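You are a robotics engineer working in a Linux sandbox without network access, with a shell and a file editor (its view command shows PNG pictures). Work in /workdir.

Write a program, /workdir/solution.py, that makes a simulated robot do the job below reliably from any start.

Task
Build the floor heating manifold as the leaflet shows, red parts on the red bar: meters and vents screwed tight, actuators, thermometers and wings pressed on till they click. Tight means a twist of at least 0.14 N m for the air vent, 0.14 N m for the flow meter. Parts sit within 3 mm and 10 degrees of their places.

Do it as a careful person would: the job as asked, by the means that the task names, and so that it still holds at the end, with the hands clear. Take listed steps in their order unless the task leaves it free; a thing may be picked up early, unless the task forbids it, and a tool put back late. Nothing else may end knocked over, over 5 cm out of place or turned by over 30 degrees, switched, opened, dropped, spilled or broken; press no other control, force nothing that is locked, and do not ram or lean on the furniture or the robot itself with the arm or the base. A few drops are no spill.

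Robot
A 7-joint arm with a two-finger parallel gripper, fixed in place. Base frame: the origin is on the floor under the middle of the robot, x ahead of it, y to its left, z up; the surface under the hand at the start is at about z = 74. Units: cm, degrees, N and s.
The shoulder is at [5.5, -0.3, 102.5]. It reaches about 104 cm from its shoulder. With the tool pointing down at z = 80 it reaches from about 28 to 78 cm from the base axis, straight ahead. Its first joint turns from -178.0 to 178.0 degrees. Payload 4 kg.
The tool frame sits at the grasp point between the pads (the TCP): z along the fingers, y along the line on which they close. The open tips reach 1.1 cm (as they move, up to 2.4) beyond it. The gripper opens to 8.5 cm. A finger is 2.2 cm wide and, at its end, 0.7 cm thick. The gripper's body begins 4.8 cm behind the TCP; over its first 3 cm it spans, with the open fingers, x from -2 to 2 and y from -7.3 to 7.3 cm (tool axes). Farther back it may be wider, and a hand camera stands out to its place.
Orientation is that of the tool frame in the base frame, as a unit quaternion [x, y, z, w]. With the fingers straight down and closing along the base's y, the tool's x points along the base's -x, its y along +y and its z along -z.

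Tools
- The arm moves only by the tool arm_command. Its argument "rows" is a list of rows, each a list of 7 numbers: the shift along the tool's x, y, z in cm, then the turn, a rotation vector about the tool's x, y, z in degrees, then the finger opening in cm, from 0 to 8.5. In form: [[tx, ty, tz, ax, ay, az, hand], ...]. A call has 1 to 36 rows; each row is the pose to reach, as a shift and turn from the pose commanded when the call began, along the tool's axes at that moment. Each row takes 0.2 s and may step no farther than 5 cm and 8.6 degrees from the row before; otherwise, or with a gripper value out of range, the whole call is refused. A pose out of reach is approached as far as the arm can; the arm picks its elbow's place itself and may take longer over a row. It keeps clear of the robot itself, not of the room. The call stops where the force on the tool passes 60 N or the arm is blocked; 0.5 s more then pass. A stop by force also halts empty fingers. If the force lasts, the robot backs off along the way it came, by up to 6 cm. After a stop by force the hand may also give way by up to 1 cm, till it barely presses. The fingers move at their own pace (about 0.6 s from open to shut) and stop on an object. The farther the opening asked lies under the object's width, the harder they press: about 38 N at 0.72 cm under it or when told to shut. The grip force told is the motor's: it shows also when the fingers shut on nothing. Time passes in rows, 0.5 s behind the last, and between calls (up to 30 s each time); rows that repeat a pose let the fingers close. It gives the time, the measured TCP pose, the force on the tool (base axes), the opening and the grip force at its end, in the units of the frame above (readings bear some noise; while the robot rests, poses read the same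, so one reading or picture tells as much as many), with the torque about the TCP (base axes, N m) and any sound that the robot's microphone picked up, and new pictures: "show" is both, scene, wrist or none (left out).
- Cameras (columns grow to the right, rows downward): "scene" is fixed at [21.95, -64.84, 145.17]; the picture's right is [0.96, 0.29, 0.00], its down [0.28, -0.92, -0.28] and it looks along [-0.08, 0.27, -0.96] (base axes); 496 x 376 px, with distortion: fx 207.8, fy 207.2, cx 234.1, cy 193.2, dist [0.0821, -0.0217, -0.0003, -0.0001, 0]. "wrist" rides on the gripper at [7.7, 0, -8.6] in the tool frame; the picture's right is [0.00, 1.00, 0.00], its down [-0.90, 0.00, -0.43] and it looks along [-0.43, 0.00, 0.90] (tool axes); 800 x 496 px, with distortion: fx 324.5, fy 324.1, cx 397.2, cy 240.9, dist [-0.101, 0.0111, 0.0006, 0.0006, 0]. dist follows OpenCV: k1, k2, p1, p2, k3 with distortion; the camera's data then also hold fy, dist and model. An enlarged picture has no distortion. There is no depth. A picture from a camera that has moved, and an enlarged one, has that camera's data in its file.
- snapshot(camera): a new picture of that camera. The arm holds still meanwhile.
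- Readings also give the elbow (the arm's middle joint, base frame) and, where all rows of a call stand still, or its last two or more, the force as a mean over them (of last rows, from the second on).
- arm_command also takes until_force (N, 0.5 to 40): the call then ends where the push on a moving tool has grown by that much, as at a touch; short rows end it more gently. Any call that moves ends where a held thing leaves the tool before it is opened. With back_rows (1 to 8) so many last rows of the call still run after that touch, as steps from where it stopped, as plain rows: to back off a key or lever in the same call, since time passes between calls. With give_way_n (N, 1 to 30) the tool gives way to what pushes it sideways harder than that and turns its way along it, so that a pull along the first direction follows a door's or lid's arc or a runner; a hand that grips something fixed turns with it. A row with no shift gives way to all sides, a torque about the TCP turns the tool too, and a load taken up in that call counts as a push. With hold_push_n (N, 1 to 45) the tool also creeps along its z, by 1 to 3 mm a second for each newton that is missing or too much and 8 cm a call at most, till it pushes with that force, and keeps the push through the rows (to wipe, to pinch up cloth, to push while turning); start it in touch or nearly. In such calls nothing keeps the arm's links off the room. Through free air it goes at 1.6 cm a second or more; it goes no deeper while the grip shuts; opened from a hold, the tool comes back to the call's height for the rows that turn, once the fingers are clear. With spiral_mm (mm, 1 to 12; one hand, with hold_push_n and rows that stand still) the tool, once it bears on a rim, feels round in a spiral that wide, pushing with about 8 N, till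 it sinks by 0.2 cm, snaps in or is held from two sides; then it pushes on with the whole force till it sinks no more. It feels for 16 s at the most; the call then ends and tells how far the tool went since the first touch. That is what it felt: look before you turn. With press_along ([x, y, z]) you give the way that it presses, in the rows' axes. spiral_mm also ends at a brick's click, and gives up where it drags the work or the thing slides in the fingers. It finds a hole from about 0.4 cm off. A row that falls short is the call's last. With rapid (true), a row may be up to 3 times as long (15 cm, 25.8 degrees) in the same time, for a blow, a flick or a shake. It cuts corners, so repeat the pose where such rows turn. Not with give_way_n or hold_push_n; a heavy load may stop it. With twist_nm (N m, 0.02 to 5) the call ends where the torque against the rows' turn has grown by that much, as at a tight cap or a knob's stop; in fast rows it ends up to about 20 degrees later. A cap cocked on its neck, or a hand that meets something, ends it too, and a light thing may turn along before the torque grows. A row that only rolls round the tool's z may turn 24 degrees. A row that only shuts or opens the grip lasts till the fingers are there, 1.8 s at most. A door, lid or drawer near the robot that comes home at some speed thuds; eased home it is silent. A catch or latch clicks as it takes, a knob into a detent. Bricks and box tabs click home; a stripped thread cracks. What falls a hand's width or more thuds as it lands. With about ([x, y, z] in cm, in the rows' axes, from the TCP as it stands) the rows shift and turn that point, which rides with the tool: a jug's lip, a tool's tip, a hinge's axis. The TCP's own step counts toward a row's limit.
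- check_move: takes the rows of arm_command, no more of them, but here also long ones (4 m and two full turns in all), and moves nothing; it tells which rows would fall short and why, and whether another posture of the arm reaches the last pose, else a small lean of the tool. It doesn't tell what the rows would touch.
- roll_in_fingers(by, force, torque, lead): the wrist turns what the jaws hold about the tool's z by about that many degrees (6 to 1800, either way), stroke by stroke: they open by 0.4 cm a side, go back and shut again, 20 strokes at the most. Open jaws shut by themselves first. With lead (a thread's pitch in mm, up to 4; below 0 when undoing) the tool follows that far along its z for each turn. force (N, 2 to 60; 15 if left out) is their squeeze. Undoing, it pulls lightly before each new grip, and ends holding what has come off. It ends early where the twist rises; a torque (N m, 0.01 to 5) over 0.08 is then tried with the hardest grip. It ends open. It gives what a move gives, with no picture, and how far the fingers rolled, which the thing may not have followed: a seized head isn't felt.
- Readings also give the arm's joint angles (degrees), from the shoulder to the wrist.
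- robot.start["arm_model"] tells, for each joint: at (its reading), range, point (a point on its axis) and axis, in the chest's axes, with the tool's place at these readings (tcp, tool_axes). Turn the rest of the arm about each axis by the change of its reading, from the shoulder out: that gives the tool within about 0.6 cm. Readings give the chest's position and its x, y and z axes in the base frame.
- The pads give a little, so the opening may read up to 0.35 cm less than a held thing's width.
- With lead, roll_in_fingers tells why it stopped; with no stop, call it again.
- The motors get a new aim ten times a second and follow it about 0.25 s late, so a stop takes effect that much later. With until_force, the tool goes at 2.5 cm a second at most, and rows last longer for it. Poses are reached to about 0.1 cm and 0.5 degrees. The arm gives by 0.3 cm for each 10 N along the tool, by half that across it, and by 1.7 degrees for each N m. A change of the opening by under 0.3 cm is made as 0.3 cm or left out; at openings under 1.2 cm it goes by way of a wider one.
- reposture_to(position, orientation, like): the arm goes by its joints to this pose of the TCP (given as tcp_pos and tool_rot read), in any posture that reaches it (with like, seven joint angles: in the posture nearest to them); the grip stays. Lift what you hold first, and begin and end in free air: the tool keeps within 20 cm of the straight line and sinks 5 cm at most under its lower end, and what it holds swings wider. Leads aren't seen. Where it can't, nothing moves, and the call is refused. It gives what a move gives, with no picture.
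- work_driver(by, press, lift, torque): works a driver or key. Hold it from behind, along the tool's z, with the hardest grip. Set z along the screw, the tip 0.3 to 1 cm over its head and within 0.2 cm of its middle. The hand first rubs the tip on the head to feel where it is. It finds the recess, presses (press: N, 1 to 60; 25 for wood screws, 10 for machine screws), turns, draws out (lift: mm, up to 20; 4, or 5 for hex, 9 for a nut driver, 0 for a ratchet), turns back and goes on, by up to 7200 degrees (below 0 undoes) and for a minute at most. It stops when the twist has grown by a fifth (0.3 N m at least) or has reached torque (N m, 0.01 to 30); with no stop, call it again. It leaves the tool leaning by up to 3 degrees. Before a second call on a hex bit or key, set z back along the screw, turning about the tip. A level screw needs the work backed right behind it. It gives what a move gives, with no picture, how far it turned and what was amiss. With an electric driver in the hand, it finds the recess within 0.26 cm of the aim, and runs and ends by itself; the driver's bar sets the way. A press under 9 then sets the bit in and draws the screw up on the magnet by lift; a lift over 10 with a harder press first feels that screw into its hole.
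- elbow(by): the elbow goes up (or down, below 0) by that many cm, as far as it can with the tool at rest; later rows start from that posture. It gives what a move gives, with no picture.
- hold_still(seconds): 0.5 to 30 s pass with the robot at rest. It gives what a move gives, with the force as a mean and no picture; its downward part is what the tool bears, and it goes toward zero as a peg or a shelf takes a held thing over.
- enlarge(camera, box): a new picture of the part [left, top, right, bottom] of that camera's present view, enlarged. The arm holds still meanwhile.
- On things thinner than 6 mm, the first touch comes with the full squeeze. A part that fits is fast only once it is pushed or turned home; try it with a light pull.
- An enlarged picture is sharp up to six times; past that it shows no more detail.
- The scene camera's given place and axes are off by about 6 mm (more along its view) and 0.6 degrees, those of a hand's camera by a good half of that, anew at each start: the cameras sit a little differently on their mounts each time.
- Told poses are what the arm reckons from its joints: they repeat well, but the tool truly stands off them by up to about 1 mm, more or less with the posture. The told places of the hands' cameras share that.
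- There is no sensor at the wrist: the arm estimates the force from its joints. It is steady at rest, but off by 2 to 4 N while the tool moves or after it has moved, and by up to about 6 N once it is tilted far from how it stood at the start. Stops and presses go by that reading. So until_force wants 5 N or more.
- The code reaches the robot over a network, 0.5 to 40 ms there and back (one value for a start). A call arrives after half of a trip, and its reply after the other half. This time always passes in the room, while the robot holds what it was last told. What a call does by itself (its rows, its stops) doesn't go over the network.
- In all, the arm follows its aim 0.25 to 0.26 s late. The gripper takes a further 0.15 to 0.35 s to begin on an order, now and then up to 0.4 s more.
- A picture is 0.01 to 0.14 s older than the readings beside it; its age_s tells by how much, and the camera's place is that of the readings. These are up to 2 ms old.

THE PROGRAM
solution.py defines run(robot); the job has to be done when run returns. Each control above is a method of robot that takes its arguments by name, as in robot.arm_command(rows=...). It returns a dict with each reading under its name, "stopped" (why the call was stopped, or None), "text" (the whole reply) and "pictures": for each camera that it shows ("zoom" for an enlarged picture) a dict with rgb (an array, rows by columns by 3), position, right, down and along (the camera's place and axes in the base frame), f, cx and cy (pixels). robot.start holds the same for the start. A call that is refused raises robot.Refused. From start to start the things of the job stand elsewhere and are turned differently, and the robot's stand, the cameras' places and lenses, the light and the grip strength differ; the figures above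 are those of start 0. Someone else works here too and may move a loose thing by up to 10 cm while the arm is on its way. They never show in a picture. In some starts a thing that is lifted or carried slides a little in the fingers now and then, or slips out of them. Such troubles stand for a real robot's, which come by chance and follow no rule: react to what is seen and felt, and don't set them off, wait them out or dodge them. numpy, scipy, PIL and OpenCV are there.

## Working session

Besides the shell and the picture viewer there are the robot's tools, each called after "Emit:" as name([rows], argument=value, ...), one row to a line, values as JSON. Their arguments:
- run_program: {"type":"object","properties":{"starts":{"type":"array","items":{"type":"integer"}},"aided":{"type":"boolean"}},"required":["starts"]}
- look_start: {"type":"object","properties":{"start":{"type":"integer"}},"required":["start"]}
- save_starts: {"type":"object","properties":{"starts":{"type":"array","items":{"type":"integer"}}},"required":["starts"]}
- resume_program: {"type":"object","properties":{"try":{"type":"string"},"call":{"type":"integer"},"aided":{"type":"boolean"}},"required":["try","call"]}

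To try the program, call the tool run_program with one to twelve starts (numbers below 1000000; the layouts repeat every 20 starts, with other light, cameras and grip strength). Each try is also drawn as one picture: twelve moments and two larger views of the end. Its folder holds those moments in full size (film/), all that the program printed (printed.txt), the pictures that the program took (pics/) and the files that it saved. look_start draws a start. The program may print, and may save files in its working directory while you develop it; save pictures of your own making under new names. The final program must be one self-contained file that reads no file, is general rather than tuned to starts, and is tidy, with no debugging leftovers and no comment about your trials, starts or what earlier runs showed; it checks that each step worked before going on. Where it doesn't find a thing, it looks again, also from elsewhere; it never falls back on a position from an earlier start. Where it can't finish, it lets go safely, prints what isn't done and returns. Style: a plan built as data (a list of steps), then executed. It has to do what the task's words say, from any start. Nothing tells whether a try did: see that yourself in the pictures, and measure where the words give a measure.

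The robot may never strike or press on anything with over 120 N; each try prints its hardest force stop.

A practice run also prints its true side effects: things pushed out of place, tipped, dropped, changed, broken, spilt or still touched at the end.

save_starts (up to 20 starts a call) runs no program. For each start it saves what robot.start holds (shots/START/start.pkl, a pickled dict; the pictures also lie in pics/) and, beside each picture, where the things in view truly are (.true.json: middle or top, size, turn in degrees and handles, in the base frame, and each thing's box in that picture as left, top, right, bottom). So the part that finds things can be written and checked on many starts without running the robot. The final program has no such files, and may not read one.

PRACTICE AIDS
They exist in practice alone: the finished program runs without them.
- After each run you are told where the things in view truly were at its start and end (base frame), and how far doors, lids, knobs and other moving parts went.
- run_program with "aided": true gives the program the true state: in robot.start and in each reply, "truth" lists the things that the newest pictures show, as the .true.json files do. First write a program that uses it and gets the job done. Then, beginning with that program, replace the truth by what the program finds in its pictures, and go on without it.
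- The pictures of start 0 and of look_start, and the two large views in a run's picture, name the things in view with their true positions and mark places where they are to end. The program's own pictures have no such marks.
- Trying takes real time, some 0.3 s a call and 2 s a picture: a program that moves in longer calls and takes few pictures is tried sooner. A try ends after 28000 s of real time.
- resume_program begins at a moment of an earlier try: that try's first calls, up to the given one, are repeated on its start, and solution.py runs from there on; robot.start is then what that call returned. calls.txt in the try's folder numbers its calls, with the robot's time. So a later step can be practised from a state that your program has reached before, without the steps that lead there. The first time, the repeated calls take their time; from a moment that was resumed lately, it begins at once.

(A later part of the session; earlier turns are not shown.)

```bash
cd /workdir; cat dev/src/20_things.py dev/src/25_plan.py dev/src/30_vision.py
```

```text
# ---------------------------------------------------------------------------------------------
# The things of the job and the hand. A part's origin is the middle of its underside, z its axis.
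# ---------------------------------------------------------------------------------------------

def thermometer_shape(colour):
    return Shape([Lathe([(0, 0, STEEL), (0.75, 0, STEEL), (0.75, 1.23, colour), (2, 1.23, colour),
                         (2, 2.67, colour), (1.89, 2.76, colour), (1.72, 2.76, WHITE), (0, 2.76)])])


def wing_shape(colour):
    plate = [(0.8, 0.32), (2.49, 0.9), (2.7, 1.77), (2.5, 2.3), (1.61, 2.3), (0.8, 1.63)]
    hub = Lathe([(0.42, 1.2, colour), (0.42, 0, colour), (0.92, 0, colour), (0.92, 1.58, colour),
                 (0.35, 1.58, STEEL), (0.35, 1.68, STEEL), (0, 1.68)])
    return Shape([hub] + [Prism([(side * x, -0.285, z) for x, z in plate], 0.57 * EY, colour)
                          for side in (1, -1)], 0.15)


def manifold_shape():
    def square(half):
        corners = [(half, half - 0.33), (half - 0.33, half), (0.33 - half, half), (-half, half - 0.33)]
        return corners + [(-a, -b) for a, b in corners]

    def hexagon(radius):
        return [radius * level(angle)[:2] for angle in range(0, 360, 60)]

    pieces = [box((-19, 14), (-8.5, 8.5), (0, 1.4), WOOD)]
    for y, colour in ((-BAR, RED), (BAR, BLUE)):
        lengths = [(-12.75, 12.42, square(1.6), STEEL), (-8.25, -7.15, square(1.63), colour),
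                   (-18.9, -12.75, hexagon(1.65), BRASS), (12.42, 13.55, hexagon(1.4), BRASS)]
        pieces += [Prism([(start, y + a, 5.19 + b) for a, b in section], (end - start) * EX, shade)
                   for start, end, section, shade in lengths]
        pieces += [box((x - 0.9, x + 0.9), (y - 1.9, y + 1.9), (1.4, 3.7), UNSEEN) for x in (-8, 8)]
        pieces += [Lathe([(1.33, 6.8, BRASS), (1.33, 7.68, BRASS), (0.95, 7.76, BRASS),
                          (0.85, 7.66, DARK), (0.85, 6.9, DARK), (0, 6.9)], (x, y))
                   for x in (FIRST_PORT, *MIDDLE_PORTS, END_PORT)]
        pieces.append(Lathe([(1, 6.5, BRASS), (1, 7.15, BRASS), (0.39, 7.15, STEEL),
                             (0.39, 8.05, STEEL), (0.28, 8.2, STEEL), (0, 8.2)], (STEM, y)))
    return Shape(pieces, 0.3)


def tray_shape(holders):
    x, y = TRAY_HALF
    rims = [box(*spans, (0, TRAY_RIM), WOOD) for side in (1, -1)
            for spans in (((side * (x - RIM_WIDTH), side * x), (-y, y)),
                          ((-x, x), (side * (y - RIM_WIDTH), side * y)))]
    rings = [Lathe([(1.5, TRAY_FLOOR, WOOD), (1.5, 1.4, WOOD), (0.87, 1.4, WOOD), (0.87, TRAY_FLOOR)], at)
             for at in holders]
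    return Shape([box((-x, x), (-y, y), (0, TRAY_FLOOR), WOOD)] + rims + rings)


TRAY_HALF, TRAY_FLOOR, TRAY_RIM, RIM_WIDTH = np.array([12.35, 13.35]), 0.6, 1.5, 0.5
HOLDERS = {RED: [(7.5, -8), (7.5, 0), (7.5, 8), (-7.5, -8), (-7.5, 0)],
           BLUE: [(0, -8), (0, 0), (0, 8), (-7.5, 0), (-7.5, 8)]}
TRAY = {colour: tray_shape(holders) for colour, holders in HOLDERS.items()}
LEAFLET = Shape([Prism([(-7, -21.2, 0), (7, -21.2, 0), (7, -21.2, 26.6)], 42.4 * EY, WHITE)], 1.0)
BAR, STEM, FIRST_PORT, MIDDLE_PORTS, END_PORT = 5.0, -16.0, -10.5, (-5.0, 0.0, 5.0), 10.5
MANIFOLD = manifold_shape()
METER = Shape([Lathe([(0, 0, BRASS), (0.745, 0, BRASS), (0.745, 0.88, BRASS), (1.22, 0.88, BRASS),
                      (1.22, 2.24, BRASS), (0.79, 2.24, GLASS), (0.79, 5.86, GLASS),
                      (0.6, 6.1, GLASS), (0, 6.1)])])
RING = Shape([Lathe([(0.845, 0, RED), (1.475, 0, RED), (1.475, 1.2, RED), (0.845, 1.2, RED),
                     (0.845, 0)])], 0.15)
INSERT = Shape([Lathe([(0, 0, BRASS), (0.72, 0, BRASS), (0.72, 0.85, BRASS), (1.135, 0.85, BRASS),
                       (1.135, 2.12, BRASS), (1.035, 2.22, BRASS), (0.24, 2.22, STEEL),
                       (0.24, 2.9, STEEL), (0, 2.9)])], 0.15)
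VENT = Shape([Lathe([(0, 0, BRASS), (0.755, 0, BRASS), (0.755, 0.88, BRASS), (1.2, 0.88, BRASS),
                     (1.575, 1.24, BRASS), (1.6, 4.39, BRASS), (1.285, 4.84, BRASS),
                     (0.485, 4.84, DARK), (0.485, 5.63, DARK), (0, 5.63)])])
ACTUATOR = Shape([Lathe([(0, 1.6, GLASS), (1.5, 1.6, GLASS), (1.5, 0, WHITE), (2, 0, WHITE),
                         (2, 0.6, BLUE), (2, 1.07, WHITE), (2, 4.8, WHITE), (1.75, 5.18, WHITE),
                         (1.06, 5.18, BLUE), (1.06, 5.6, BLUE), (0, 5.6)])])
THERMOMETER = {colour: thermometer_shape(colour) for colour in (RED, BLUE)}
WING = {colour: wing_shape(colour) for colour in (RED, BLUE)}


def tip_reach(gap):
    """How far the fingertips stand beyond the TCP at this opening."""
    return np.sqrt(5.75 ** 2 - (gap / 2 - 0.55) ** 2) - 3.3


def finger_pieces(gap):
    """The pads with their brackets, and the links behind them."""
    face, tip = gap / 2, tip_reach(gap)

    def slab(outline, half):
        return [Prism([(-half, side * y, z) for y, z in outline], 2 * half * EX, UNSEEN)
                for side in (1, -1)]

    def strip(inner, outer, front, back):
        return [(face + inner, tip - front), (face + outer, tip - front),
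                (face + outer, tip - back), (face + inner, tip - back)]

    pads = slab(strip(0, 0.75, 0, 3.9), 1.1) + slab(strip(0.75, 1.3, 0.65, 3.9), 0.8)
    links = slab([(face + 0.1, tip - 3.9), (face + 1.45, tip - 3.9), (face + 2.9, tip - 4.55),
                  (face + 3.15, tip - 5.1), (7.0, -7.3), (7.0, -9.0), (1.0, -9.0)], 1.4)
    links += slab([(face + 0.1, tip - 4.0), (face + 1.35, tip - 4.0), (2.2, -8.5), (0.7, -8.5)], 1.95)
    return pads, links


HAND_BODY = [box((-1.95, 1.95), (-1.9, 1.9), (-9.7, -4.8), UNSEEN),
             Lathe([(0, -9.6, UNSEEN), (3.8, -9.6, UNSEEN), (3.8, -24, UNSEEN), (4.7, -27)]),
             box((3.5, 9.8), (-2.2, 2.2), (-12.5, -8.0), UNSEEN),
             box((-5.5, -3.2), (-1.8, 1.8), (-12.8, -8.3), UNSEEN),
             box((3.5, 8.7), (-4.8, 4.8), (-18.4, -13), UNSEEN)]


@lru_cache(maxsize=32)
def finger_shape(gap):
    pads, links = finger_pieces(gap)
    return Shape(pads + links, 0.4)


@dataclass(frozen=True)
class Grip:
    """Where the pads can take a part: they close along `across` on a stretch of this width."""
    across: str
    width: float
    low: float
    high: float


@dataclass(eq=False)
class Kind:
    name: str
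    shape: Shape
    colour: int
    rests: tuple
    grips: tuple
    period: float = 0.0


@dataclass(eq=False)
class Part(Body):
    kind: Kind = None


FLOW_METER = Kind("flow meter", METER, BRASS, (0, 82, 97), ())
LOCKING_RING = Kind("locking ring", RING, RED, (0, 90), ())
VALVE_INSERT = Kind("valve insert", INSERT, BRASS, (0, 90), ())
AIR_VENT = Kind("air vent", VENT, BRASS, (0, 90), ())
VALVE_ACTUATOR = Kind("actuator", ACTUATOR, BLUE, (0, 90, 180), ())
THERMOMETERS = {colour: Kind(f"{name} thermometer", THERMOMETER[colour], colour, (0, 45, 90, 180), ())
                for colour, name in ((RED, "red"), (BLUE, "blue"))}
WINGS = {colour: Kind(f"{name} wing", WING[colour], colour, (0, 95), (), 180)
         for colour, name in ((RED, "red"), (BLUE, "blue"))}


# ---------------------------------------------------------------------------------------------
# Pictures: colour evidence, outline fitting and searching
# ---------------------------------------------------------------------------------------------

def ramp(x, zero, one):
    return np.clip((x - zero) / (one - zero), 0, 1)


def tones(rgb):
    """Logarithmic redness, yellowness and brightness of each pixel."""
    r, g, b = np.moveaxis(np.log(cv2.GaussianBlur(rgb.astype(np.float32), (0, 0), 0.7) + 8), -1, 0)
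    return r - g, g - b, np.maximum(r, g)


def table_tint(pictures):
    """The commonest wood-like redness and yellowness: the table's, in the present light."""
    us, vs = np.arange(0.0, 0.34, 0.01), np.arange(0.14, 0.46, 0.01)
    counts = sum(np.histogram2d(*[tone.ravel() for tone in tones(picture["rgb"])[:2]], [us, vs])[0]
                 for picture in pictures)
    i, j = np.unravel_index(gaussian_filter(counts, 1.5).argmax(), counts.shape)
    return us[i] + 0.005, vs[j] + 0.005


class View:
    """An enlarged picture with its camera; `eye` holds the corrections that all views share."""

    def __init__(self, picture, eye, fingers):
        axes = np.array([picture["right"], picture["down"], picture["along"]]).T
        self.told = make_pose(Rotation.from_matrix(axes).as_matrix(), picture["position"])
        self.rgb, self.eye, self.fingers = picture["rgb"], eye, fingers
        self.focal, self.middle = picture["f"], np.array([picture["cx"], picture["cy"]])
        self.size = np.array(self.rgb.shape[1::-1])

    @property
    def pose(self):
        return self.told @ self.eye.mount

    @property
    def origin(self):
        return self.pose[:3, 3]

    def pixels(self, seen):
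        """Pixel places of points given in the camera's frame."""
        return self.middle + self.focal * seen[..., :2] / np.maximum(seen[..., 2:], 1e-3)

    def project(self, points):
        return self.pixels(apply(inverse(self.pose), points))

    def rays(self, pixels):
        flat = (pixels - self.middle) / self.focal
        return unit(np.c_[flat, np.ones(len(flat))] @ self.pose[:3, :3].T)

    def on_plane(self, pixels, height):
        rays = self.rays(pixels)
        return self.origin + rays * (height - self.origin[2]) / np.minimum(rays[:, 2:], -1e-3)

    def within(self, pixels, border=2):
        return ((pixels >= border) & (pixels <= self.size - 1 - border)).all(-1)

    def read(self, image, pixels):
        pixels = np.clip(pixels, -9, 9999).astype(np.float32)
        return cv2.remap(image, pixels[..., 0], pixels[..., 1], cv2.INTER_LINEAR,
                         borderMode=cv2.BORDER_REPLICATE)

    def balanced(self):
        u, v, light = tones(self.rgb)
        return u - self.eye.tint[0], v - self.eye.tint[1], light - np.percentile(light[::4, ::4], 65)

    @cached_property
    def votes(self):
        """For each colour and pixel: from -100 (surely not) to 100 (surely that colour)."""
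        u, v, light = self.balanced()
        red = np.minimum(ramp(u - v, 0.3, 0.6), ramp(v, 0.1, 0.0))
        blue = ramp(-u - v, 0.6, 0.95)
        brass = np.minimum(ramp(v - 1.2 * u, 0.06, 0.22), ramp(v, 0.02, 0.16))
        dark = np.minimum(ramp(light, -0.5, -0.9), 1 - np.maximum(np.maximum(red, blue), brass))
        grey = np.minimum(ramp(v, -0.06, -0.16), 1 - blue)
        white = np.minimum(np.minimum(ramp(v, -0.08, -0.2), 1 - np.maximum(red, blue)), 1 - dark)
        wood = 1 - np.max([red, blue, brass, dark, grey], 0)
        glare = np.minimum(ramp(light, -0.15, 0.05), np.maximum(white, ramp(v - u, 0.06, 0.16)))
        shares = [wood, red, blue, np.maximum(brass, 0.56 * glare), white, np.maximum(grey, 0.6 * dark),
                  np.maximum(dark, 0.4 * grey), 0.42 + 0.14 * grey]
        votes = np.zeros((UNSEEN + 1, *u.shape), np.int8)
        votes[:UNSEEN, 1:-1, 1:-1] = 200 * np.array(shares)[:, 1:-1, 1:-1] - 100
        votes[:, self.covered([self.fingers], 0.15)] = 0
        return votes

    def covered(self, bodies, margin=0.0):
        """The pixels that these bodies cover, their wooden pieces left out."""
        mask = np.zeros(self.rgb.shape[:2], np.uint8)
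        for body in bodies:
            into_view = inverse(self.pose) @ body.pose
            for piece, points in zip(body.shape.pieces, body.shape.hulls):
                seen = apply(into_view, points)
                seen = seen[seen[:, 2] > 2]
                if len(seen) > 2 and getattr(piece, "colour", None) != WOOD:
                    rim = cv2.convexHull(np.clip(self.pixels(seen), -9000, 9000).round().astype(np.int32))
                    cv2.fillConvexPoly(mask, rim, 1)
                    width = 2 * margin * self.focal / np.median(seen[:, 2])
                    cv2.polylines(mask, [rim], True, 1, int(np.clip(width, 1, 99)))
        return mask > 0


@dataclass
class Eye:
    """What is learnt about the hand camera: its true seat on the hand and the light's tint."""
    mount: np.ndarray
    tint: tuple = (0.16, 0.28)


class Outline:
    """The visible colour borders of some bodies in a view, and the picture's edges near them."""
    SAMPLES = 49

    def __init__(self, view, bodies, others, reach, step=None):
        self.view = view
        scene = [*bodies, *others, view.fingers]
        points, tangents = [], []
        for body in bodies:
            eye = apply(inverse(body.pose), view.origin)
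            for piece in body.shape.pieces:
                for line, along in piece.lines(eye, step or body.shape.grain):
                    points.append(apply(body.pose, line))
                    tangents.append(along @ body.pose[:3, :3].T)
        points, tangents = np.vstack(points), np.vstack(tangents)
        pixels = view.project(points)
        shown = view.within(pixels, 5)
        points, tangents, pixels = points[shown], tangents[shown], pixels[shown]
        depth = np.linalg.norm(points - view.origin, axis=1)
        run = view.project(points + 0.01 * tangents) - pixels
        normals = unit(run) @ [[0, 1], [-1, 0]]
        scale = view.focal / depth
        aside = 0.05 * scale[:, None] * normals
        far, colour, _ = cast(scene, view.origin,
                              view.rays(np.vstack([pixels, pixels - aside, pixels + aside])))
        far, (_, before, after) = far[:len(points)], colour.reshape(3, -1)
        keep = ((far > depth - 0.08) & (before != after) & (np.maximum(before, after) < UNSEEN)
                & (np.linalg.norm(run, axis=1) > 0.003 * scale))
        self.points, self.pixels, self.normals = points[keep], pixels[keep], normals[keep]
        self.scale, self.colours = scale[keep], (before[keep], after[keep])
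        span = max(reach * np.median(self.scale), 4.0) if keep.any() else 4.0
        self.offsets = np.linspace(-span, span, self.SAMPLES)
        self.strength = self.edge_strength() if keep.any() else np.zeros((0, self.SAMPLES))

    def edge_strength(self):
        """Along each normal: how sharply the colour changes, the more if in the expected way."""
        view, pitch = self.view, self.offsets[1] - self.offsets[0]
        line = self.pixels[:, None] + self.offsets[:, None] * self.normals[:, None]
        along = 1.2 * self.normals[:, None, ::-1] * [1, -1]
        image = view.rgb.astype(np.float32)
        colour = sum(view.read(image, line + k * along) for k in (-1, 0, 1)) / 3
        blur = max(0.8 / pitch, 0.7)
        change = np.linalg.norm(gaussian_filter1d(colour, blur, 1, order=1, mode="nearest"), axis=2)
        change *= max(1.3 / pitch, 1.0) / (np.median(colour, (1, 2))[:, None] + 40)

        def votes(colours, side):
            at = line + side * max(2.0, pitch) * self.normals[:, None]
            x, y = np.moveaxis(np.clip(at.round(), 0, view.size - 1).astype(int), -1, 0)
            return view.votes[colours[:, None], y, x] / 200

        before, after = self.colours
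        expected = np.maximum(votes(before, -1) - votes(before, 1), votes(after, 1) - votes(after, -1))
        return change * (0.3 + 0.7 * gaussian_filter1d(np.clip(expected, 0, 1), 2 * blur, 1))

    def misses(self, motion, mount):
        """How far, in pixels along the normals, the moved borders lie from where they were."""
        seen = apply(inverse(self.view.pose @ mount) @ motion, self.points)
        return ((self.view.pixels(seen) - self.pixels) * self.normals).sum(1)

    def edges(self, expected, width):
        """The best edge near each expected offset, and its weight."""
        rows = np.arange(len(expected))
        peaks = np.zeros_like(self.strength)
        middle = self.strength[:, 1:-1]
        peaks[:, 1:-1] = middle * ((middle >= self.strength[:, :-2]) & (middle > self.strength[:, 2:]))
        peaks = peaks / (peaks + 0.12) * np.exp(-0.5 * ((self.offsets - expected[:, None]) / width) ** 2)
        best = np.clip(peaks.argmax(1), 1, self.SAMPLES - 2)
        a, b, c = (self.strength[rows, best + k] for k in (-1, 0, 1))
        between = np.clip(0.5 * (a - c) / (a - 2 * b + c - 1e-9), -0.5, 0.5)
        weight = ramp(b, 0.008, 0.05) * (peaks[rows, best] > 0)
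        return self.offsets[best] + between * (self.offsets[1] - self.offsets[0]), weight


def match(outlines, move, spread, prior=None):
    """The parameters for which `move` (a motion and a camera shift) lays outlines on their edges.

    Returns them with the share of the outline that has found an edge.
    """
    spread = np.asarray(spread, float)
    prior = np.zeros(len(spread)) if prior is None else prior
    outlines = [outline for outline in outlines if len(outline.points)]
    if not outlines:
        return prior, 0.0

    def misses(x):
        return np.concatenate([outline.misses(*move(x)) for outline in outlines])

    x = np.zeros(len(spread))
    slope = np.array([misses(1e-3 * row) for row in np.eye(len(x))]).T / 1e-3
    scale = np.concatenate([outline.scale for outline in outlines])
    span = np.concatenate([np.full(len(outline.points), outline.offsets[-1]) for outline in outlines])
    ends = np.cumsum([len(outline.points) for outline in outlines])[:-1]
    noise = np.hypot(0.5, 0.012 * scale)
    for share in (0.7, 0.5, 0.35, 0.25, 0.18, 0.12, 0.12):
        now, width = misses(x), np.maximum(share * span, 2 * noise)
        found = [outline.edges(part, wide[:, None])
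                 for outline, part, wide in zip(outlines, np.split(now, ends), np.split(width, ends))]
        wanted, sure = (np.concatenate(column) for column in zip(*found))
        step = np.zeros(len(x))
        for _ in range(3):
            left = wanted - now - slope @ step
            weight = 0.2 * sure / noise ** 2 / (1 + (left / (0.5 * width)) ** 2) ** 2
            step = np.linalg.solve(slope.T @ (slope * weight[:, None]) + np.diag(spread ** -2),
                                   slope.T @ (weight * (wanted - now)) + (prior - x) / spread ** 2)
        x += step
    return x, float(np.mean((sure > 0.3) & (np.abs(left) < 2.5 * noise)))


FREE = np.array([1.0, 1.0, 1.0, 15.0, 15.0, 15.0])
LEVEL = np.array([1.0, 1.0, 0.01, 0.01, 0.01, 5.0])


def fit(views, bodies, others=(), spread=FREE, reaches=(0.4, 0.15), axes=np.eye(3), step=None):
    """Moves the bodies, as one, onto their edges; returns the share of outline that matched.

    `spread` tells how far they may be off: shifts along, and turns about, the given axes.
    """
    frame = make_pose(axes, bodies[0].centre)
    total, share = np.zeros(6), 0.0

    def move(x):
        return frame @ twist(total + x) @ inverse(frame @ twist(total)), np.eye(4)

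    for reach in reaches:
        outlines = [Outline(view, bodies, others, reach, step) for view in views]
        x, share = match(outlines, move, spread, -total)
        motion = move(x)[0]
        total = total + x
        for body in bodies:
            body.pose = motion @ body.pose
    return share


def support(views, votes, shape, poses, step):
    """For like poses of a shape: the votes for its colours, and the most that there could be."""
    poses = poses.reshape(-1, 4, 4)
    got, most = np.zeros((2, len(poses)))
    for view, ballot in zip(views, votes):
        into_view = (inverse(view.pose) @ poses).astype(np.float32)
        centres = into_view[:, :3, :3] @ shape.centre + into_view[:, :3, 3]
        toward = -unit((centres[:, None] @ into_view[:, :3, :3])[:, 0])
        points, colours, form = shape.sprite(toward.mean(0), step)
        x, y, z = np.moveaxis(into_view[:, :3, :3] @ points.T + into_view[:, :3, 3:], 1, 0)
        z = np.float32(view.focal) / np.maximum(z, 1)
        x = np.clip(x * z + np.float32(view.middle[0] + 0.5), 0, view.size[0] - 1).astype(np.int32)
        y = np.clip(y * z + np.float32(view.middle[1] + 0.5), 0, view.size[1] - 1).astype(np.int32)
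        cast_votes = ballot[colours, y, x]
        area = np.sqrt((toward @ form * toward).sum(1)) * (view.focal / np.maximum(centres[:, 2], 1)) ** 2
        got += area * cast_votes.sum(1) / 100
        most += area * np.count_nonzero(cast_votes, axis=1)
    return got, most


def settle(views, votes, body, spread, step, table=None, rounds=8):
    """Moves a body to where its colours get the most votes; returns them and their share."""
    draws = np.random.default_rng(0).normal(size=(rounds, 80, 6))
    draws[:, 0] = 0
    scatter = np.diag(np.square(spread) + 1e-9)
    for draw in draws:
        frame, x = shift(body.centre), draw @ np.linalg.cholesky(scatter).T
        poses = frame @ twist(x) @ inverse(frame) @ body.pose
        score, most = support(views, votes, body.shape, poses, step)
        if table is not None:
            foot = (poses[:, 2, :3] @ body.shape.hull.T).min(1) + poses[:, 2, 3] - table
            score = score - 0.3 * most * np.maximum(np.maximum(-foot, foot - 1.5), 0)
        best = x[np.argsort(-score)[:10]]
        body.pose = frame @ twist(best.mean(0)) @ inverse(frame) @ body.pose
        scatter = 0.35 * scatter + 0.65 * best.T @ best / len(best)
    score, most = support(views, votes, body.shape, body.pose, step)
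    return score[0], score[0] / max(most[0], 1)


def votes_without(views, bodies, margin=0.2):
    """The views' votes, with none cast where these bodies show."""
    return [np.where(view.covered(bodies, margin), np.int8(0), view.votes) for view in views]


def calibrate(views, manifold, table):
    """Finds the camera's true seat, and the manifold's pose, from several views of it."""
    eye, start = views[0].eye, manifold.pose
    marks = np.array([(x, y, 7.7) for x in (FIRST_PORT, 0, END_PORT) for y in (-BAR, BAR)])
    seen = []
    for view in views:
        alone = Body(MANIFOLD, start)
        settle([view], [view.votes], alone, [0.7, 0.7, 0.7, 0.5, 0.5, 2], 0.4)
        fit([view], [alone], spread=[1, 1, 1, 1, 1, 2], step=0.4)
        seen.append(view.project(apply(alone.pose, marks)))
    spread = np.array([2, 2, 0.15, 5, 0.5, 0.5, 0.8, 0.6, 0.6, 0.6])

    def move(x):
        frame = shift(manifold.centre)
        return frame @ twist(np.r_[x[:3], 0, 0, x[3]]) @ inverse(frame), twist(x[4:])

    def prior():
        return np.r_[0, 0, table - manifold.pose[2, 3], 0, -untwist(eye.mount)]

    def adopt(x):
        motion, seat = move(x)
        manifold.pose, eye.mount = motion @ manifold.pose, eye.mount @ seat

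    def misses(x):
        motion, seat = move(x)
        return np.concatenate([(x - prior()) / spread] + [
            (view.pixels(apply(inverse(view.pose @ seat) @ motion @ start, marks)) - pixels).ravel()
            for view, pixels in zip(views, seen)])

    adopt(least_squares(misses, np.zeros(10), loss="soft_l1").x)
    for reach in (0.25, 0.12):
        x, share = match([Outline(view, [manifold], [], reach) for view in views], move, spread, prior())
        adopt(x)
    return share
```

```bash
cd /workdir; cat dev/src/35_search.py dev/src/40_kin.py dev/lib.py; cat dev/t4.py
```

```text
def ground_grid(centre, half, step, height):
    ticks = np.arange(-half, half + step / 2, step)
    x, y = np.meshgrid(centre[0] + ticks, centre[1] + ticks, indexing="ij")
    return np.stack([x, y, np.full_like(x, height)], -1)


def ground_map(views, images, grid):
    """The mean of what the views' images show at the grid's points; zeros count as unseen."""
    total, count = np.zeros((2, *grid.shape[:2]))
    for view, image in zip(views, images):
        pixels = view.project(grid)
        value = view.read(image.astype(np.float32), pixels) * view.within(pixels)
        total, count = total + value, count + (value != 0)
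    return total / np.maximum(count, 1), count


def coloured_places(views, votes, colour, grid, least=-40):
    """The grid's points at which the views show this colour."""
    mean, count = ground_map(views, [ballot[colour] for ballot in votes], grid)
    return grid[(mean > least) & (count > 0)]


def scan(views, votes, shape, attitudes, places, step, keep, apart):
    """The best-supported poses among all attitudes at all places, unlike each other."""
    if not len(places):
        return []
    scores = np.zeros((len(attitudes), len(places)))
    tiles = np.unique((places - places.min(0)) // 35, axis=0, return_inverse=True)[1].ravel()
    for tile in (tiles == index for index in range(tiles.max() + 1)):
        for row, attitude in zip(scores, attitudes):
            got, most = support(views, votes, shape, shift(places[tile]) @ attitude, step)
            row[tile] = got + 0.25 * most
    centres = places + np.array([apply(attitude, shape.centre) for attitude in attitudes])[:, None]
    bodies = []
    while len(bodies) < keep and scores.max() > 0:
        a, p = np.unravel_index(scores.argmax(), scores.shape)
        bodies.append(Body(shape, shift(places[p]) @ attitudes[a]))
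        alike = np.array([np.abs(other - attitudes[a])[:3, :3].max() < 0.75 for other in attitudes])
        scores[alike[:, None] & (np.linalg.norm(centres - centres[a, p], axis=-1) < apart)] = 0
    return bodies


def rate_upright(views, votes, body, others, step):
    """Fits a guess at a thing that stands on the table; returns its merit and matched share."""
    settle(views, votes, body, [1.2 * step, 1.2 * step, 0, 0, 0, 4], step / 2)
    share = fit(views, [body], others, LEVEL, (step, step / 2), step=step)
    got, most = support(views, votes, body.shape, body.pose, step / 2)
    return share * (got[0] + 0.25 * most[0]), share, body


def best_rated(ratings, least):
    _, share, body = max(ratings, key=lambda rating: rating[0], default=(0, 0, None))
    return body if share > least else None


def find_manifold(views, table):
    """Finds the bare manifold in one of the views, going out from its blue band."""
    band, ratings = np.array([-7.7, BAR, 6.8]), []
    attitudes = [turn(UP, yaw) @ shift(-band) for yaw in range(0, 360, 6)]
    for view in views:
        grid = ground_grid(view.origin, 45, 0.7, table + band[2])
        places = coloured_places([view], [view.votes], BLUE, grid, 0)
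        ratings += [rate_upright([view], [view.votes], guess, [], 0.6)
                    for guess in scan([view], [view.votes], MANIFOLD, attitudes, places, 0.8, 2, 3)]
    return best_rated(ratings, 0.45)


def find_leaflet(views, manifold):
    """Finds the leaflet's stand, somewhere beyond the manifold."""
    votes = votes_without(views, [manifold])
    for ballot in votes:
        paper = cv2.morphologyEx(ballot[WHITE].astype(np.int16), cv2.MORPH_CLOSE, np.ones((21, 21)))
        ballot[WHITE] = np.where(ballot[WHITE] != 0, paper, 0)
    places = ground_grid(manifold.centre, 48, 3, manifold.pose[2, 3]).reshape(-1, 3)
    places = places[np.hypot(*places[:, :2].T) > np.hypot(*manifold.centre[:2]) + 8]
    attitudes = [turn(UP, heading(manifold.centre) + yaw) for yaw in range(-70, 71, 10)]
    return best_rated([rate_upright(views, votes, guess, [manifold], 2)
                       for guess in scan(views, votes, LEAFLET, attitudes, places, 3, 8, 8)], 0.4)


def find_rag(views, others, table):
    """Points on the table that an orange cloth covers in every view."""
    images = []
    for view in views:
        u, v, _ = view.balanced()
        orange = (u > 0.3) & (v > 0.05) & (v < u + 0.1)
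        images.append(np.where(view.covered([*others, view.fingers]), 0, np.where(orange, 1, -1)))
    grid = ground_grid((25, 0), 100, 1, table + 3)
    cloth = cv2.morphologyEx((ground_map(views, images, grid)[0] > 0.3).astype(np.uint8),
                             cv2.MORPH_OPEN, np.ones((3, 3)))
    return grid[cv2.dilate(cloth, np.ones((3, 3))) > 0]


def edge_map(views, others, grid):
    """The edges on a level plane, as complex numbers with twice the angle of their normals."""
    total, count = np.zeros(grid.shape[:2], complex), np.zeros(grid.shape[:2])
    for view in views:
        pixels = view.project(grid)
        hidden = view.read(view.covered([*others, view.fingers], 0.6).astype(np.uint8), pixels)
        seen = view.within(pixels, 4) & (hidden == 0)
        image = np.log(view.read(cv2.GaussianBlur(view.rgb, (0, 0), 0.6), pixels).astype(np.float32) + 30)
        slope = (cv2.Sobel(image, -1, 0, 1) + 1j * cv2.Sobel(image, -1, 1, 0)) / 8
        edge = (slope ** 2).mean(-1)
        size = np.sqrt(np.abs(edge)) + 1e-6
        total += seen * edge / size / (size + 0.03)
        count += seen
    return total / np.maximum(count, 1)


def tray_lines(colour):
    """Points (as complex numbers) and normals of a tray's rim and of its holders' tops."""
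    rim, holders = [], []
    for inset in (0, RIM_WIDTH):
        x, y = TRAY_HALF - inset
        corners = np.array([x + 1j * y, 1j * y - x, -x - 1j * y, x - 1j * y])
        rim += [(a + t * (b - a), 1j * (b - a) / abs(b - a))
                for a, b in zip(corners, np.roll(corners, 1)) for t in np.linspace(0.03, 0.97, 25)]
    for x, y in HOLDERS[colour]:
        holders += [(x + 1j * y + radius * out, out) for radius in (0.87, 1.5)
                    for out in np.exp(2j * np.pi * np.arange(16) / 16)]
    return np.array(rim).T, np.array(holders).T


def find_tray(views, colour, others, centre, half, table):
    """Finds a tray by its rim and its holders; returns it with the strength of the match."""
    step = 0.2
    grid = ground_grid(centre, half + 20, step, table + TRAY_RIM)
    edges, corner = edge_map(views, others, grid), complex(*grid[0, 0, :2])
    blurred = gaussian_filter(edges, 2).astype(np.complex64)
    rim, holders = tray_lines(colour)

    def strength(image, lines, tries):
        spin = np.exp(1j * np.radians(tries[:, 2:]))
        at = (tries[:, :1] + 1j * tries[:, 1:2] + spin * lines[0] - corner) / step
        i, j = (np.clip(np.rint(part), 0, len(image) - 1).astype(int) for part in (at.real, at.imag))
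        return (image[i, j] / (spin * lines[1]) ** 2).real.mean(1)

    guesses, coarse = [], blurred[::3, ::3]
    for yaw in range(0, 180, 3):
        spin, kernel = np.exp(1j * np.radians(yaw)), np.zeros((65, 65), np.complex64)
        at = spin * rim[0] / (3 * step) + 32.5 * (1 + 1j)
        np.add.at(kernel, (at.real.astype(int), at.imag.astype(int)), (spin * rim[1]) ** 2)
        score = sum(cv2.filter2D(part(coarse).copy(), -1, part(kernel).copy(),
                                 borderType=cv2.BORDER_CONSTANT) for part in (np.real, np.imag))
        peaks = np.argwhere((score == cv2.dilate(score, np.ones((15, 15)))) & (score > 0.6 * score.max()))
        guesses += [(score[i, j], *grid[3 * i, 3 * j, :2], yaw) for i, j in peaks]
    rated, draws = [], np.random.default_rng(0).normal(size=(8, 60, 3))
    for _, x, y, yaw in sorted(guesses, reverse=True)[:10]:
        for guess in ([x, y, yaw + quarter] for quarter in (0, 180)):
            for draw, spread in zip(draws, np.geomspace(0.4, 0.05, len(draws))):
                tries = guess + draw * spread * [1, 1, 4]
                score = strength(edges, rim, tries) + strength(edges, holders, tries)
                guess = tries[np.argsort(-score)[:6]].mean(0)
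            rated.append((strength(edges, rim, guess[None])[0] * strength(edges, holders, guess[None])[0],
                          *guess))
    score, x, y, yaw = max(rated, default=(0, 0, 0, 0))
    return Body(TRAY[colour], shift([x, y, table]) @ turn(UP, yaw)), np.sqrt(max(score, 0))


def resting_attitudes(kind):
    """The ways in which a part may rest, each with its middle over the origin."""
    attitudes = []
    for tilt in kind.rests:
        yaws = range(0, 360, 24) if tilt % 180 else range(0, int(kind.period) or 1, 26)
        for yaw in yaws:
            attitude = turn(UP, yaw) @ turn(EX, tilt)
            x, y, _ = apply(attitude, kind.shape.centre)
            attitudes.append(shift([-x, -y, -apply(attitude, kind.shape.hull)[:, 2].min()]) @ attitude)
    return attitudes


def find_parts(views, wanted, others, centre, half, table):
    """Finds loose parts near a place; `wanted` tells how many of each kind there can be."""
    votes, guesses = votes_without(views, others), []
    disc = cv2.getStructuringElement(cv2.MORPH_ELLIPSE, (5, 5))
    for kind, count in wanted.items():
        grid, mask = ground_grid(centre, half, 0.8, table + 0.4), False
        patches = [cv2.dilate((ballot[kind.colour] > 40).astype(np.uint8), np.ones((9, 9))) + 1
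                   for ballot in votes]
        for height in np.arange(1, np.ptp(kind.shape.hull[:, 2]) + 0.5, 1.5):
            mask = mask | (ground_map(views, patches, grid + height * UP)[0] > 1.3)
        places = grid[cv2.dilate(mask.astype(np.uint8), disc) > 0]
        for body in scan(views, votes, kind.shape, resting_attitudes(kind), places, 0.45, 4 * count + 8, 2):
            part = Part(body.shape, body.pose, kind)
            guesses.append((settle(views, votes, part, [0.45, 0.45, 0.35, 9, 9, 10], 0.3, table)[0], part))
    found = []
    while guesses:
        guesses.sort(key=lambda guess: guess[0])
        score, part = guesses.pop()
        if score <= 0:
            break
        if sum(other.kind is part.kind for other in found) >= wanted[part.kind]:
            continue
        rivals = [guess[1] for guess in guesses[::-1]
                  if guess[0] > 0.8 * score and np.linalg.norm(guess[1].centre - part.centre) < 1.5
                  and sum(other.kind is guess[1].kind for other in found) < wanted[guess[1].kind]]
        ratings = [rate_part(views, votes, guess, [*others, *found], table) for guess in [part, *rivals[:2]]]
        part = best_rated(ratings, 0.4)
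        if part is not None:
            found.append(part)
            for view, ballot in zip(views, votes):
                covered = view.covered([part], 0.05)
                ballot[:, covered] = np.minimum(ballot[:, covered], -10)
            guesses = [(support(views, votes, guess.shape, guess.pose, 0.3)[0][0], guess)
                       for _, guess in guesses if guess is not part]
    return found


def rate_part(views, votes, part, others, table):
    """Fits a guess at a loose part; returns its merit and matched share."""
    settle(views, votes, part, [0.15, 0.15, 0.2, 4, 4, 4], 0.15, table)
    share = fit(views, [part], others, 0.5 * FREE, (0.3, 0.15))
    got, most = support(views, votes, part.shape, part.pose, 0.15)
    return (0.5 + share) * got[0], share if got[0] > 0.2 * most[0] else 0, part


# ---------------------------------------------------------------------------------------------
# Arm kinematics
# ---------------------------------------------------------------------------------------------

class Kinematics:
    """The arm's model, solved with the elbow straight up (third joint at zero)."""

    def __init__(self, start):
        model = start["arm_model"]
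        chest = make_pose(np.array(start["chest axes"]).T, start["chest position"])
        self.zero = np.array(model["at"])
        self.limits = np.array(model["range"])
        self.points = apply(chest, model["point"])
        self.axes = unit(np.array(model["axis"]) @ chest[:3, :3].T)
        axes = Rotation.from_matrix(np.array(model["tool_axes"]).T).as_matrix()
        self.tool = chest @ make_pose(axes, model["tcp"])
        tool, points, _ = self.forward(np.zeros(7))
        self.shoulder = np.r_[points[0, 0, :2], points[0, 1, 2]]
        self.upper, self.fore, self.hand = np.diff([*points[0, [1, 3, 5], 2], tool[0, 2, 3]])

    def forward(self, joints):
        """Tool poses, and the points and axes of the joints."""
        joints = np.atleast_2d(joints)
        pose = np.tile(np.eye(4), (len(joints), 1, 1))
        points, axes = np.zeros((2, len(joints), 7, 3))
        for j, (point, axis) in enumerate(zip(self.points, self.axes)):
            points[:, j] = pose[:, :3, :3] @ point + pose[:, :3, 3]
            axes[:, j] = pose[:, :3, :3] @ axis
            link = turn(axis, joints[:, j] - self.zero[j])
            link[:, :3, 3] = point - link[:, :3, :3] @ point
            pose = pose @ link
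        return pose @ self.tool, points, axes

    def polish(self, poses, joints, rounds=8):
        """Joint angles near these that reach the poses, and their margins to the limits."""
        joints = np.array(np.atleast_2d(joints), float)
        free = [0, 1, 3, 4, 5, 6]
        for _ in range(rounds):
            tool, points, axes = self.forward(joints)
            miss = np.hstack([(poses[..., :3, 3] - tool[:, :3, 3]) / 30,
                              np.cross(tool[:, :3, :3], poses[..., :3, :3], axis=-2).sum(-1) / 2])
            arms = np.cross(axes, tool[:, None, :3, 3] - points) / 30
            jac = np.concatenate([arms, axes], 2)[:, free]
            step = np.linalg.solve(jac @ jac.transpose(0, 2, 1) + 3e-4 * np.eye(6),
                                   jac @ miss[..., None])[..., 0]
            joints[:, free] += np.degrees(np.clip(step, -0.5, 0.5))
        margin = np.minimum(joints - self.limits[:, 0], self.limits[:, 1] - joints)
        margin[:, 3] = np.minimum(margin[:, 3], joints[:, 3] - 12)
        return joints, np.where(np.abs(miss).max(1) < 4e-3, margin.min(1), -99.0)

    def solve(self, poses):
        """Both wrist postures for each pose: joints (n, 2, 7) and margins (n, 2)."""
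        poses = poses.reshape(-1, 4, 4)
        wrist = poses[:, :3, 3] - self.hand * poses[:, :3, 2] - self.shoulder
        out, span = np.hypot(wrist[:, 0], wrist[:, 1]), np.linalg.norm(wrist, axis=1)
        bend = np.arccos(np.clip((span ** 2 - self.upper ** 2 - self.fore ** 2)
                                 / (2 * self.upper * self.fore), -0.99, 0.99))
        joints = np.zeros((len(poses), 7))
        joints[:, 0] = heading(wrist)
        joints[:, 1] = np.degrees(np.arctan2(out, wrist[:, 2]) - np.arctan2(
            self.fore * np.sin(bend), self.upper + self.fore * np.cos(bend)))
        joints[:, 3] = np.degrees(bend)
        _, _, axes = self.forward(joints)
        along, across = -axes[:, 4], axes[:, 5]
        ahead = np.cross(across, along)
        z = poses[:, :3, 2]
        joints[:, 4] = -np.degrees(np.arctan2((z * across).sum(1), (z * ahead).sum(1)))
        joints[:, 5] = angle_between(z, along)
        tool = self.forward(joints)[0]
        joints[:, 6] = -heading((poses[:, None, :3, 0] @ tool[:, :3, :3])[:, 0])
        flipped = joints * [1, 1, 1, 1, 1, -1, 1] + [0, 0, 0, 0, 180, 0, 180]
        both = wrap(np.stack([joints, flipped], 1)).reshape(-1, 7)
        both, margin = self.polish(np.repeat(poses, 2, 0), both)
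        return both.reshape(-1, 2, 7), margin.reshape(-1, 2)


import os,glob,sys,time,pickle
os.environ['OMP_NUM_THREADS']=os.environ['OPENBLAS_NUM_THREADS']='1'
for _f in sorted(glob.glob('/workdir/dev/src/*.py')): exec(compile(open(_f).read(),_f,'exec'))
np.set_printoptions(precision=2,suppress=True,linewidth=200)
STARTS=[0,1,2,4,6,7,9,12,13,14,16,18]
def load(s): return pickle.load(open(f'/workdir/runs/010_start{s}/data.pkl','rb'))
def mkview(d,eye): return View(d['pic'],eye,Body(finger_shape(round(min(d.get('gap',8.5),8.5),1)),d['tool'] if 'tool' in d else make_pose(Rotation.from_quat(d['rot']).as_matrix(),d['tcp']) ))
def draw(view,bodies,others=(),zoom=1,each=True,im=None,step=None):
    im=cv2.resize(view.rgb[...,::-1],None,fx=zoom,fy=zoom,interpolation=cv2.INTER_CUBIC) if im is None else im
    o=Outline(view,list(bodies),list(others),0.2,step)
    for p in o.pixels: cv2.circle(im,tuple((((p+.5)*zoom-.5)*8).round().astype(int).tolist()),8,(0,255,0),-1,cv2.LINE_AA,3)
    return im
def grid(ims,cols,path='/workdir/v/a.png'):
    h=max(i.shape[0] for i in ims); w=max(i.shape[1] for i in ims)
    ims=[np.pad(i,((0,h-i.shape[0]),(0,w-i.shape[1]),(0,0))) for i in ims]
    while len(ims)%cols: ims.append(ims[0]*0)
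    cv2.imwrite(path,np.vstack([np.hstack(ims[k:k+cols]) for k in range(0,len(ims),cols)]))
def ortho(view,o,ex,ey,xr,yr,s=40,g=1):
    X,Y=np.meshgrid(np.arange(xr[0],xr[1],1/s),np.arange(yr[1],yr[0],-1/s))
    im=view.read(view.rgb[...,::-1].copy(),view.project(o+X[...,None]*ex+Y[...,None]*ey)); ov=im.copy()
    for a in np.arange(np.ceil(xr[0]/g)*g,xr[1],g):
        k=int(round((a-xr[0])*s)); cv2.line(ov,(k,0),(k,5000),(0,255,0),1)
        if a%1==0: cv2.putText(im,'%d'%a,(k+2,12),0,0.4,(0,0,0),1)
    for a in np.arange(np.ceil(yr[0]/g)*g,yr[1],g):
        k=int(round((yr[1]-a)*s)); cv2.line(ov,(0,k),(5000,k),(0,255,0),1)
        if a%1==0: cv2.putText(im,'%d'%a,(2,k-2),0,0.4,(0,0,0),1)
    return cv2.addWeighted(im,0.75,ov,0.25,0)
def calibrated(s):
    D=load(s); m,t,p=pickle.load(open('/workdir/dev/cal.pkl','rb'))[s]; eye=Eye(m,t)
    return D,eye,Body(MANIFOLD,p),[(d['tag'],mkview(d,eye)) for d in D['data']]
WANT={1:{FLOW_METER:3,LOCKING_RING:3,AIR_VENT:1,THERMOMETERS[RED]:1,WINGS[RED]:1},-1:{VALVE_INSERT:3,VALVE_ACTUATOR:3,AIR_VENT:1,THERMOMETERS[BLUE]:1,WINGS[BLUE]:1}}
KINDS={k.name:k for w in WANT.values() for k in w}
ALL={k:sum(w.get(k,0) for w in WANT.values()) for k in KINDS.values()}
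def foot(b): return apply(b.pose,b.shape.hull)[:,2].min()
exec(open('/workdir/dev/lib.py').read())
big=pickle.load(open('dev/big.pkl','rb')); out={}; ims=[]
for s in (STARTS if len(sys.argv)<2 else map(int,sys.argv[1:])):
    D,eye,man,V=calibrated(s); leaf=Body(LEAFLET,big[s][0]); t0=time.time(); out[s]=[]; msg=''; errs=[]
    for i,side in enumerate((1,-1)):
        views=[v for t,v in V if t[0]=='survey' and t[1]==side]; c=big[s][1][i][:3,3]
        F=find_parts(views,WANT[side],[man,leaf],c,25,74); out[s]+=[(side,p.kind.name,p.pose) for p in F]
        for k in KINDS.values():
            n=sum(p.kind is k for p in F)
            if n!=WANT[side].get(k,0): msg+=' COUNT %s %d/%d;'%(k.name,n,WANT[side].get(k,0))
        for p in F:
            T=[t for t in D['truth'] if t['name'].split()[-1]==p.kind.name.split()[-1]]
            t=min(T,key=lambda t:np.linalg.norm(t['centre']-p.centre),default=None); sh=fit(views,[Body(p.shape,p.pose)],[q for q in F if q is not p]+[man],reaches=(.15,))
            if p.kind is LOCKING_RING and p.tilt>90: p.pose=p.pose@shift([0,0,1.2])@FLIP
            if t is not None and np.linalg.norm(t['centre']-p.centre)<2.5:
                e=p.centre-t['centre']; errs.append(np.r_[e,p.tilt-t['tilt']])
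                if np.linalg.norm(e)>.35 or abs(p.tilt-t['tilt'])>5 or sh<.6: msg+=' [%s %s tilt %d/%d sh %.2f]'%(p.kind.name,e,p.tilt,t['tilt'],sh)
            elif sh<.6: msg+=' [%s? %s sh %.2f]'%(p.kind.name,p.centre,sh)
        if len(sys.argv)>1: ims+=[draw(v,F,[man],step=.25) for v in views[:2]]
    print(s,'%.1fs'%(time.time()-t0),'n',len(errs),'med',np.median(errs,0),'mad',np.median(np.abs(errs),0),msg)
if ims: grid(ims,2)
else: pickle.dump(out,open('dev/parts.pkl','wb'))
```

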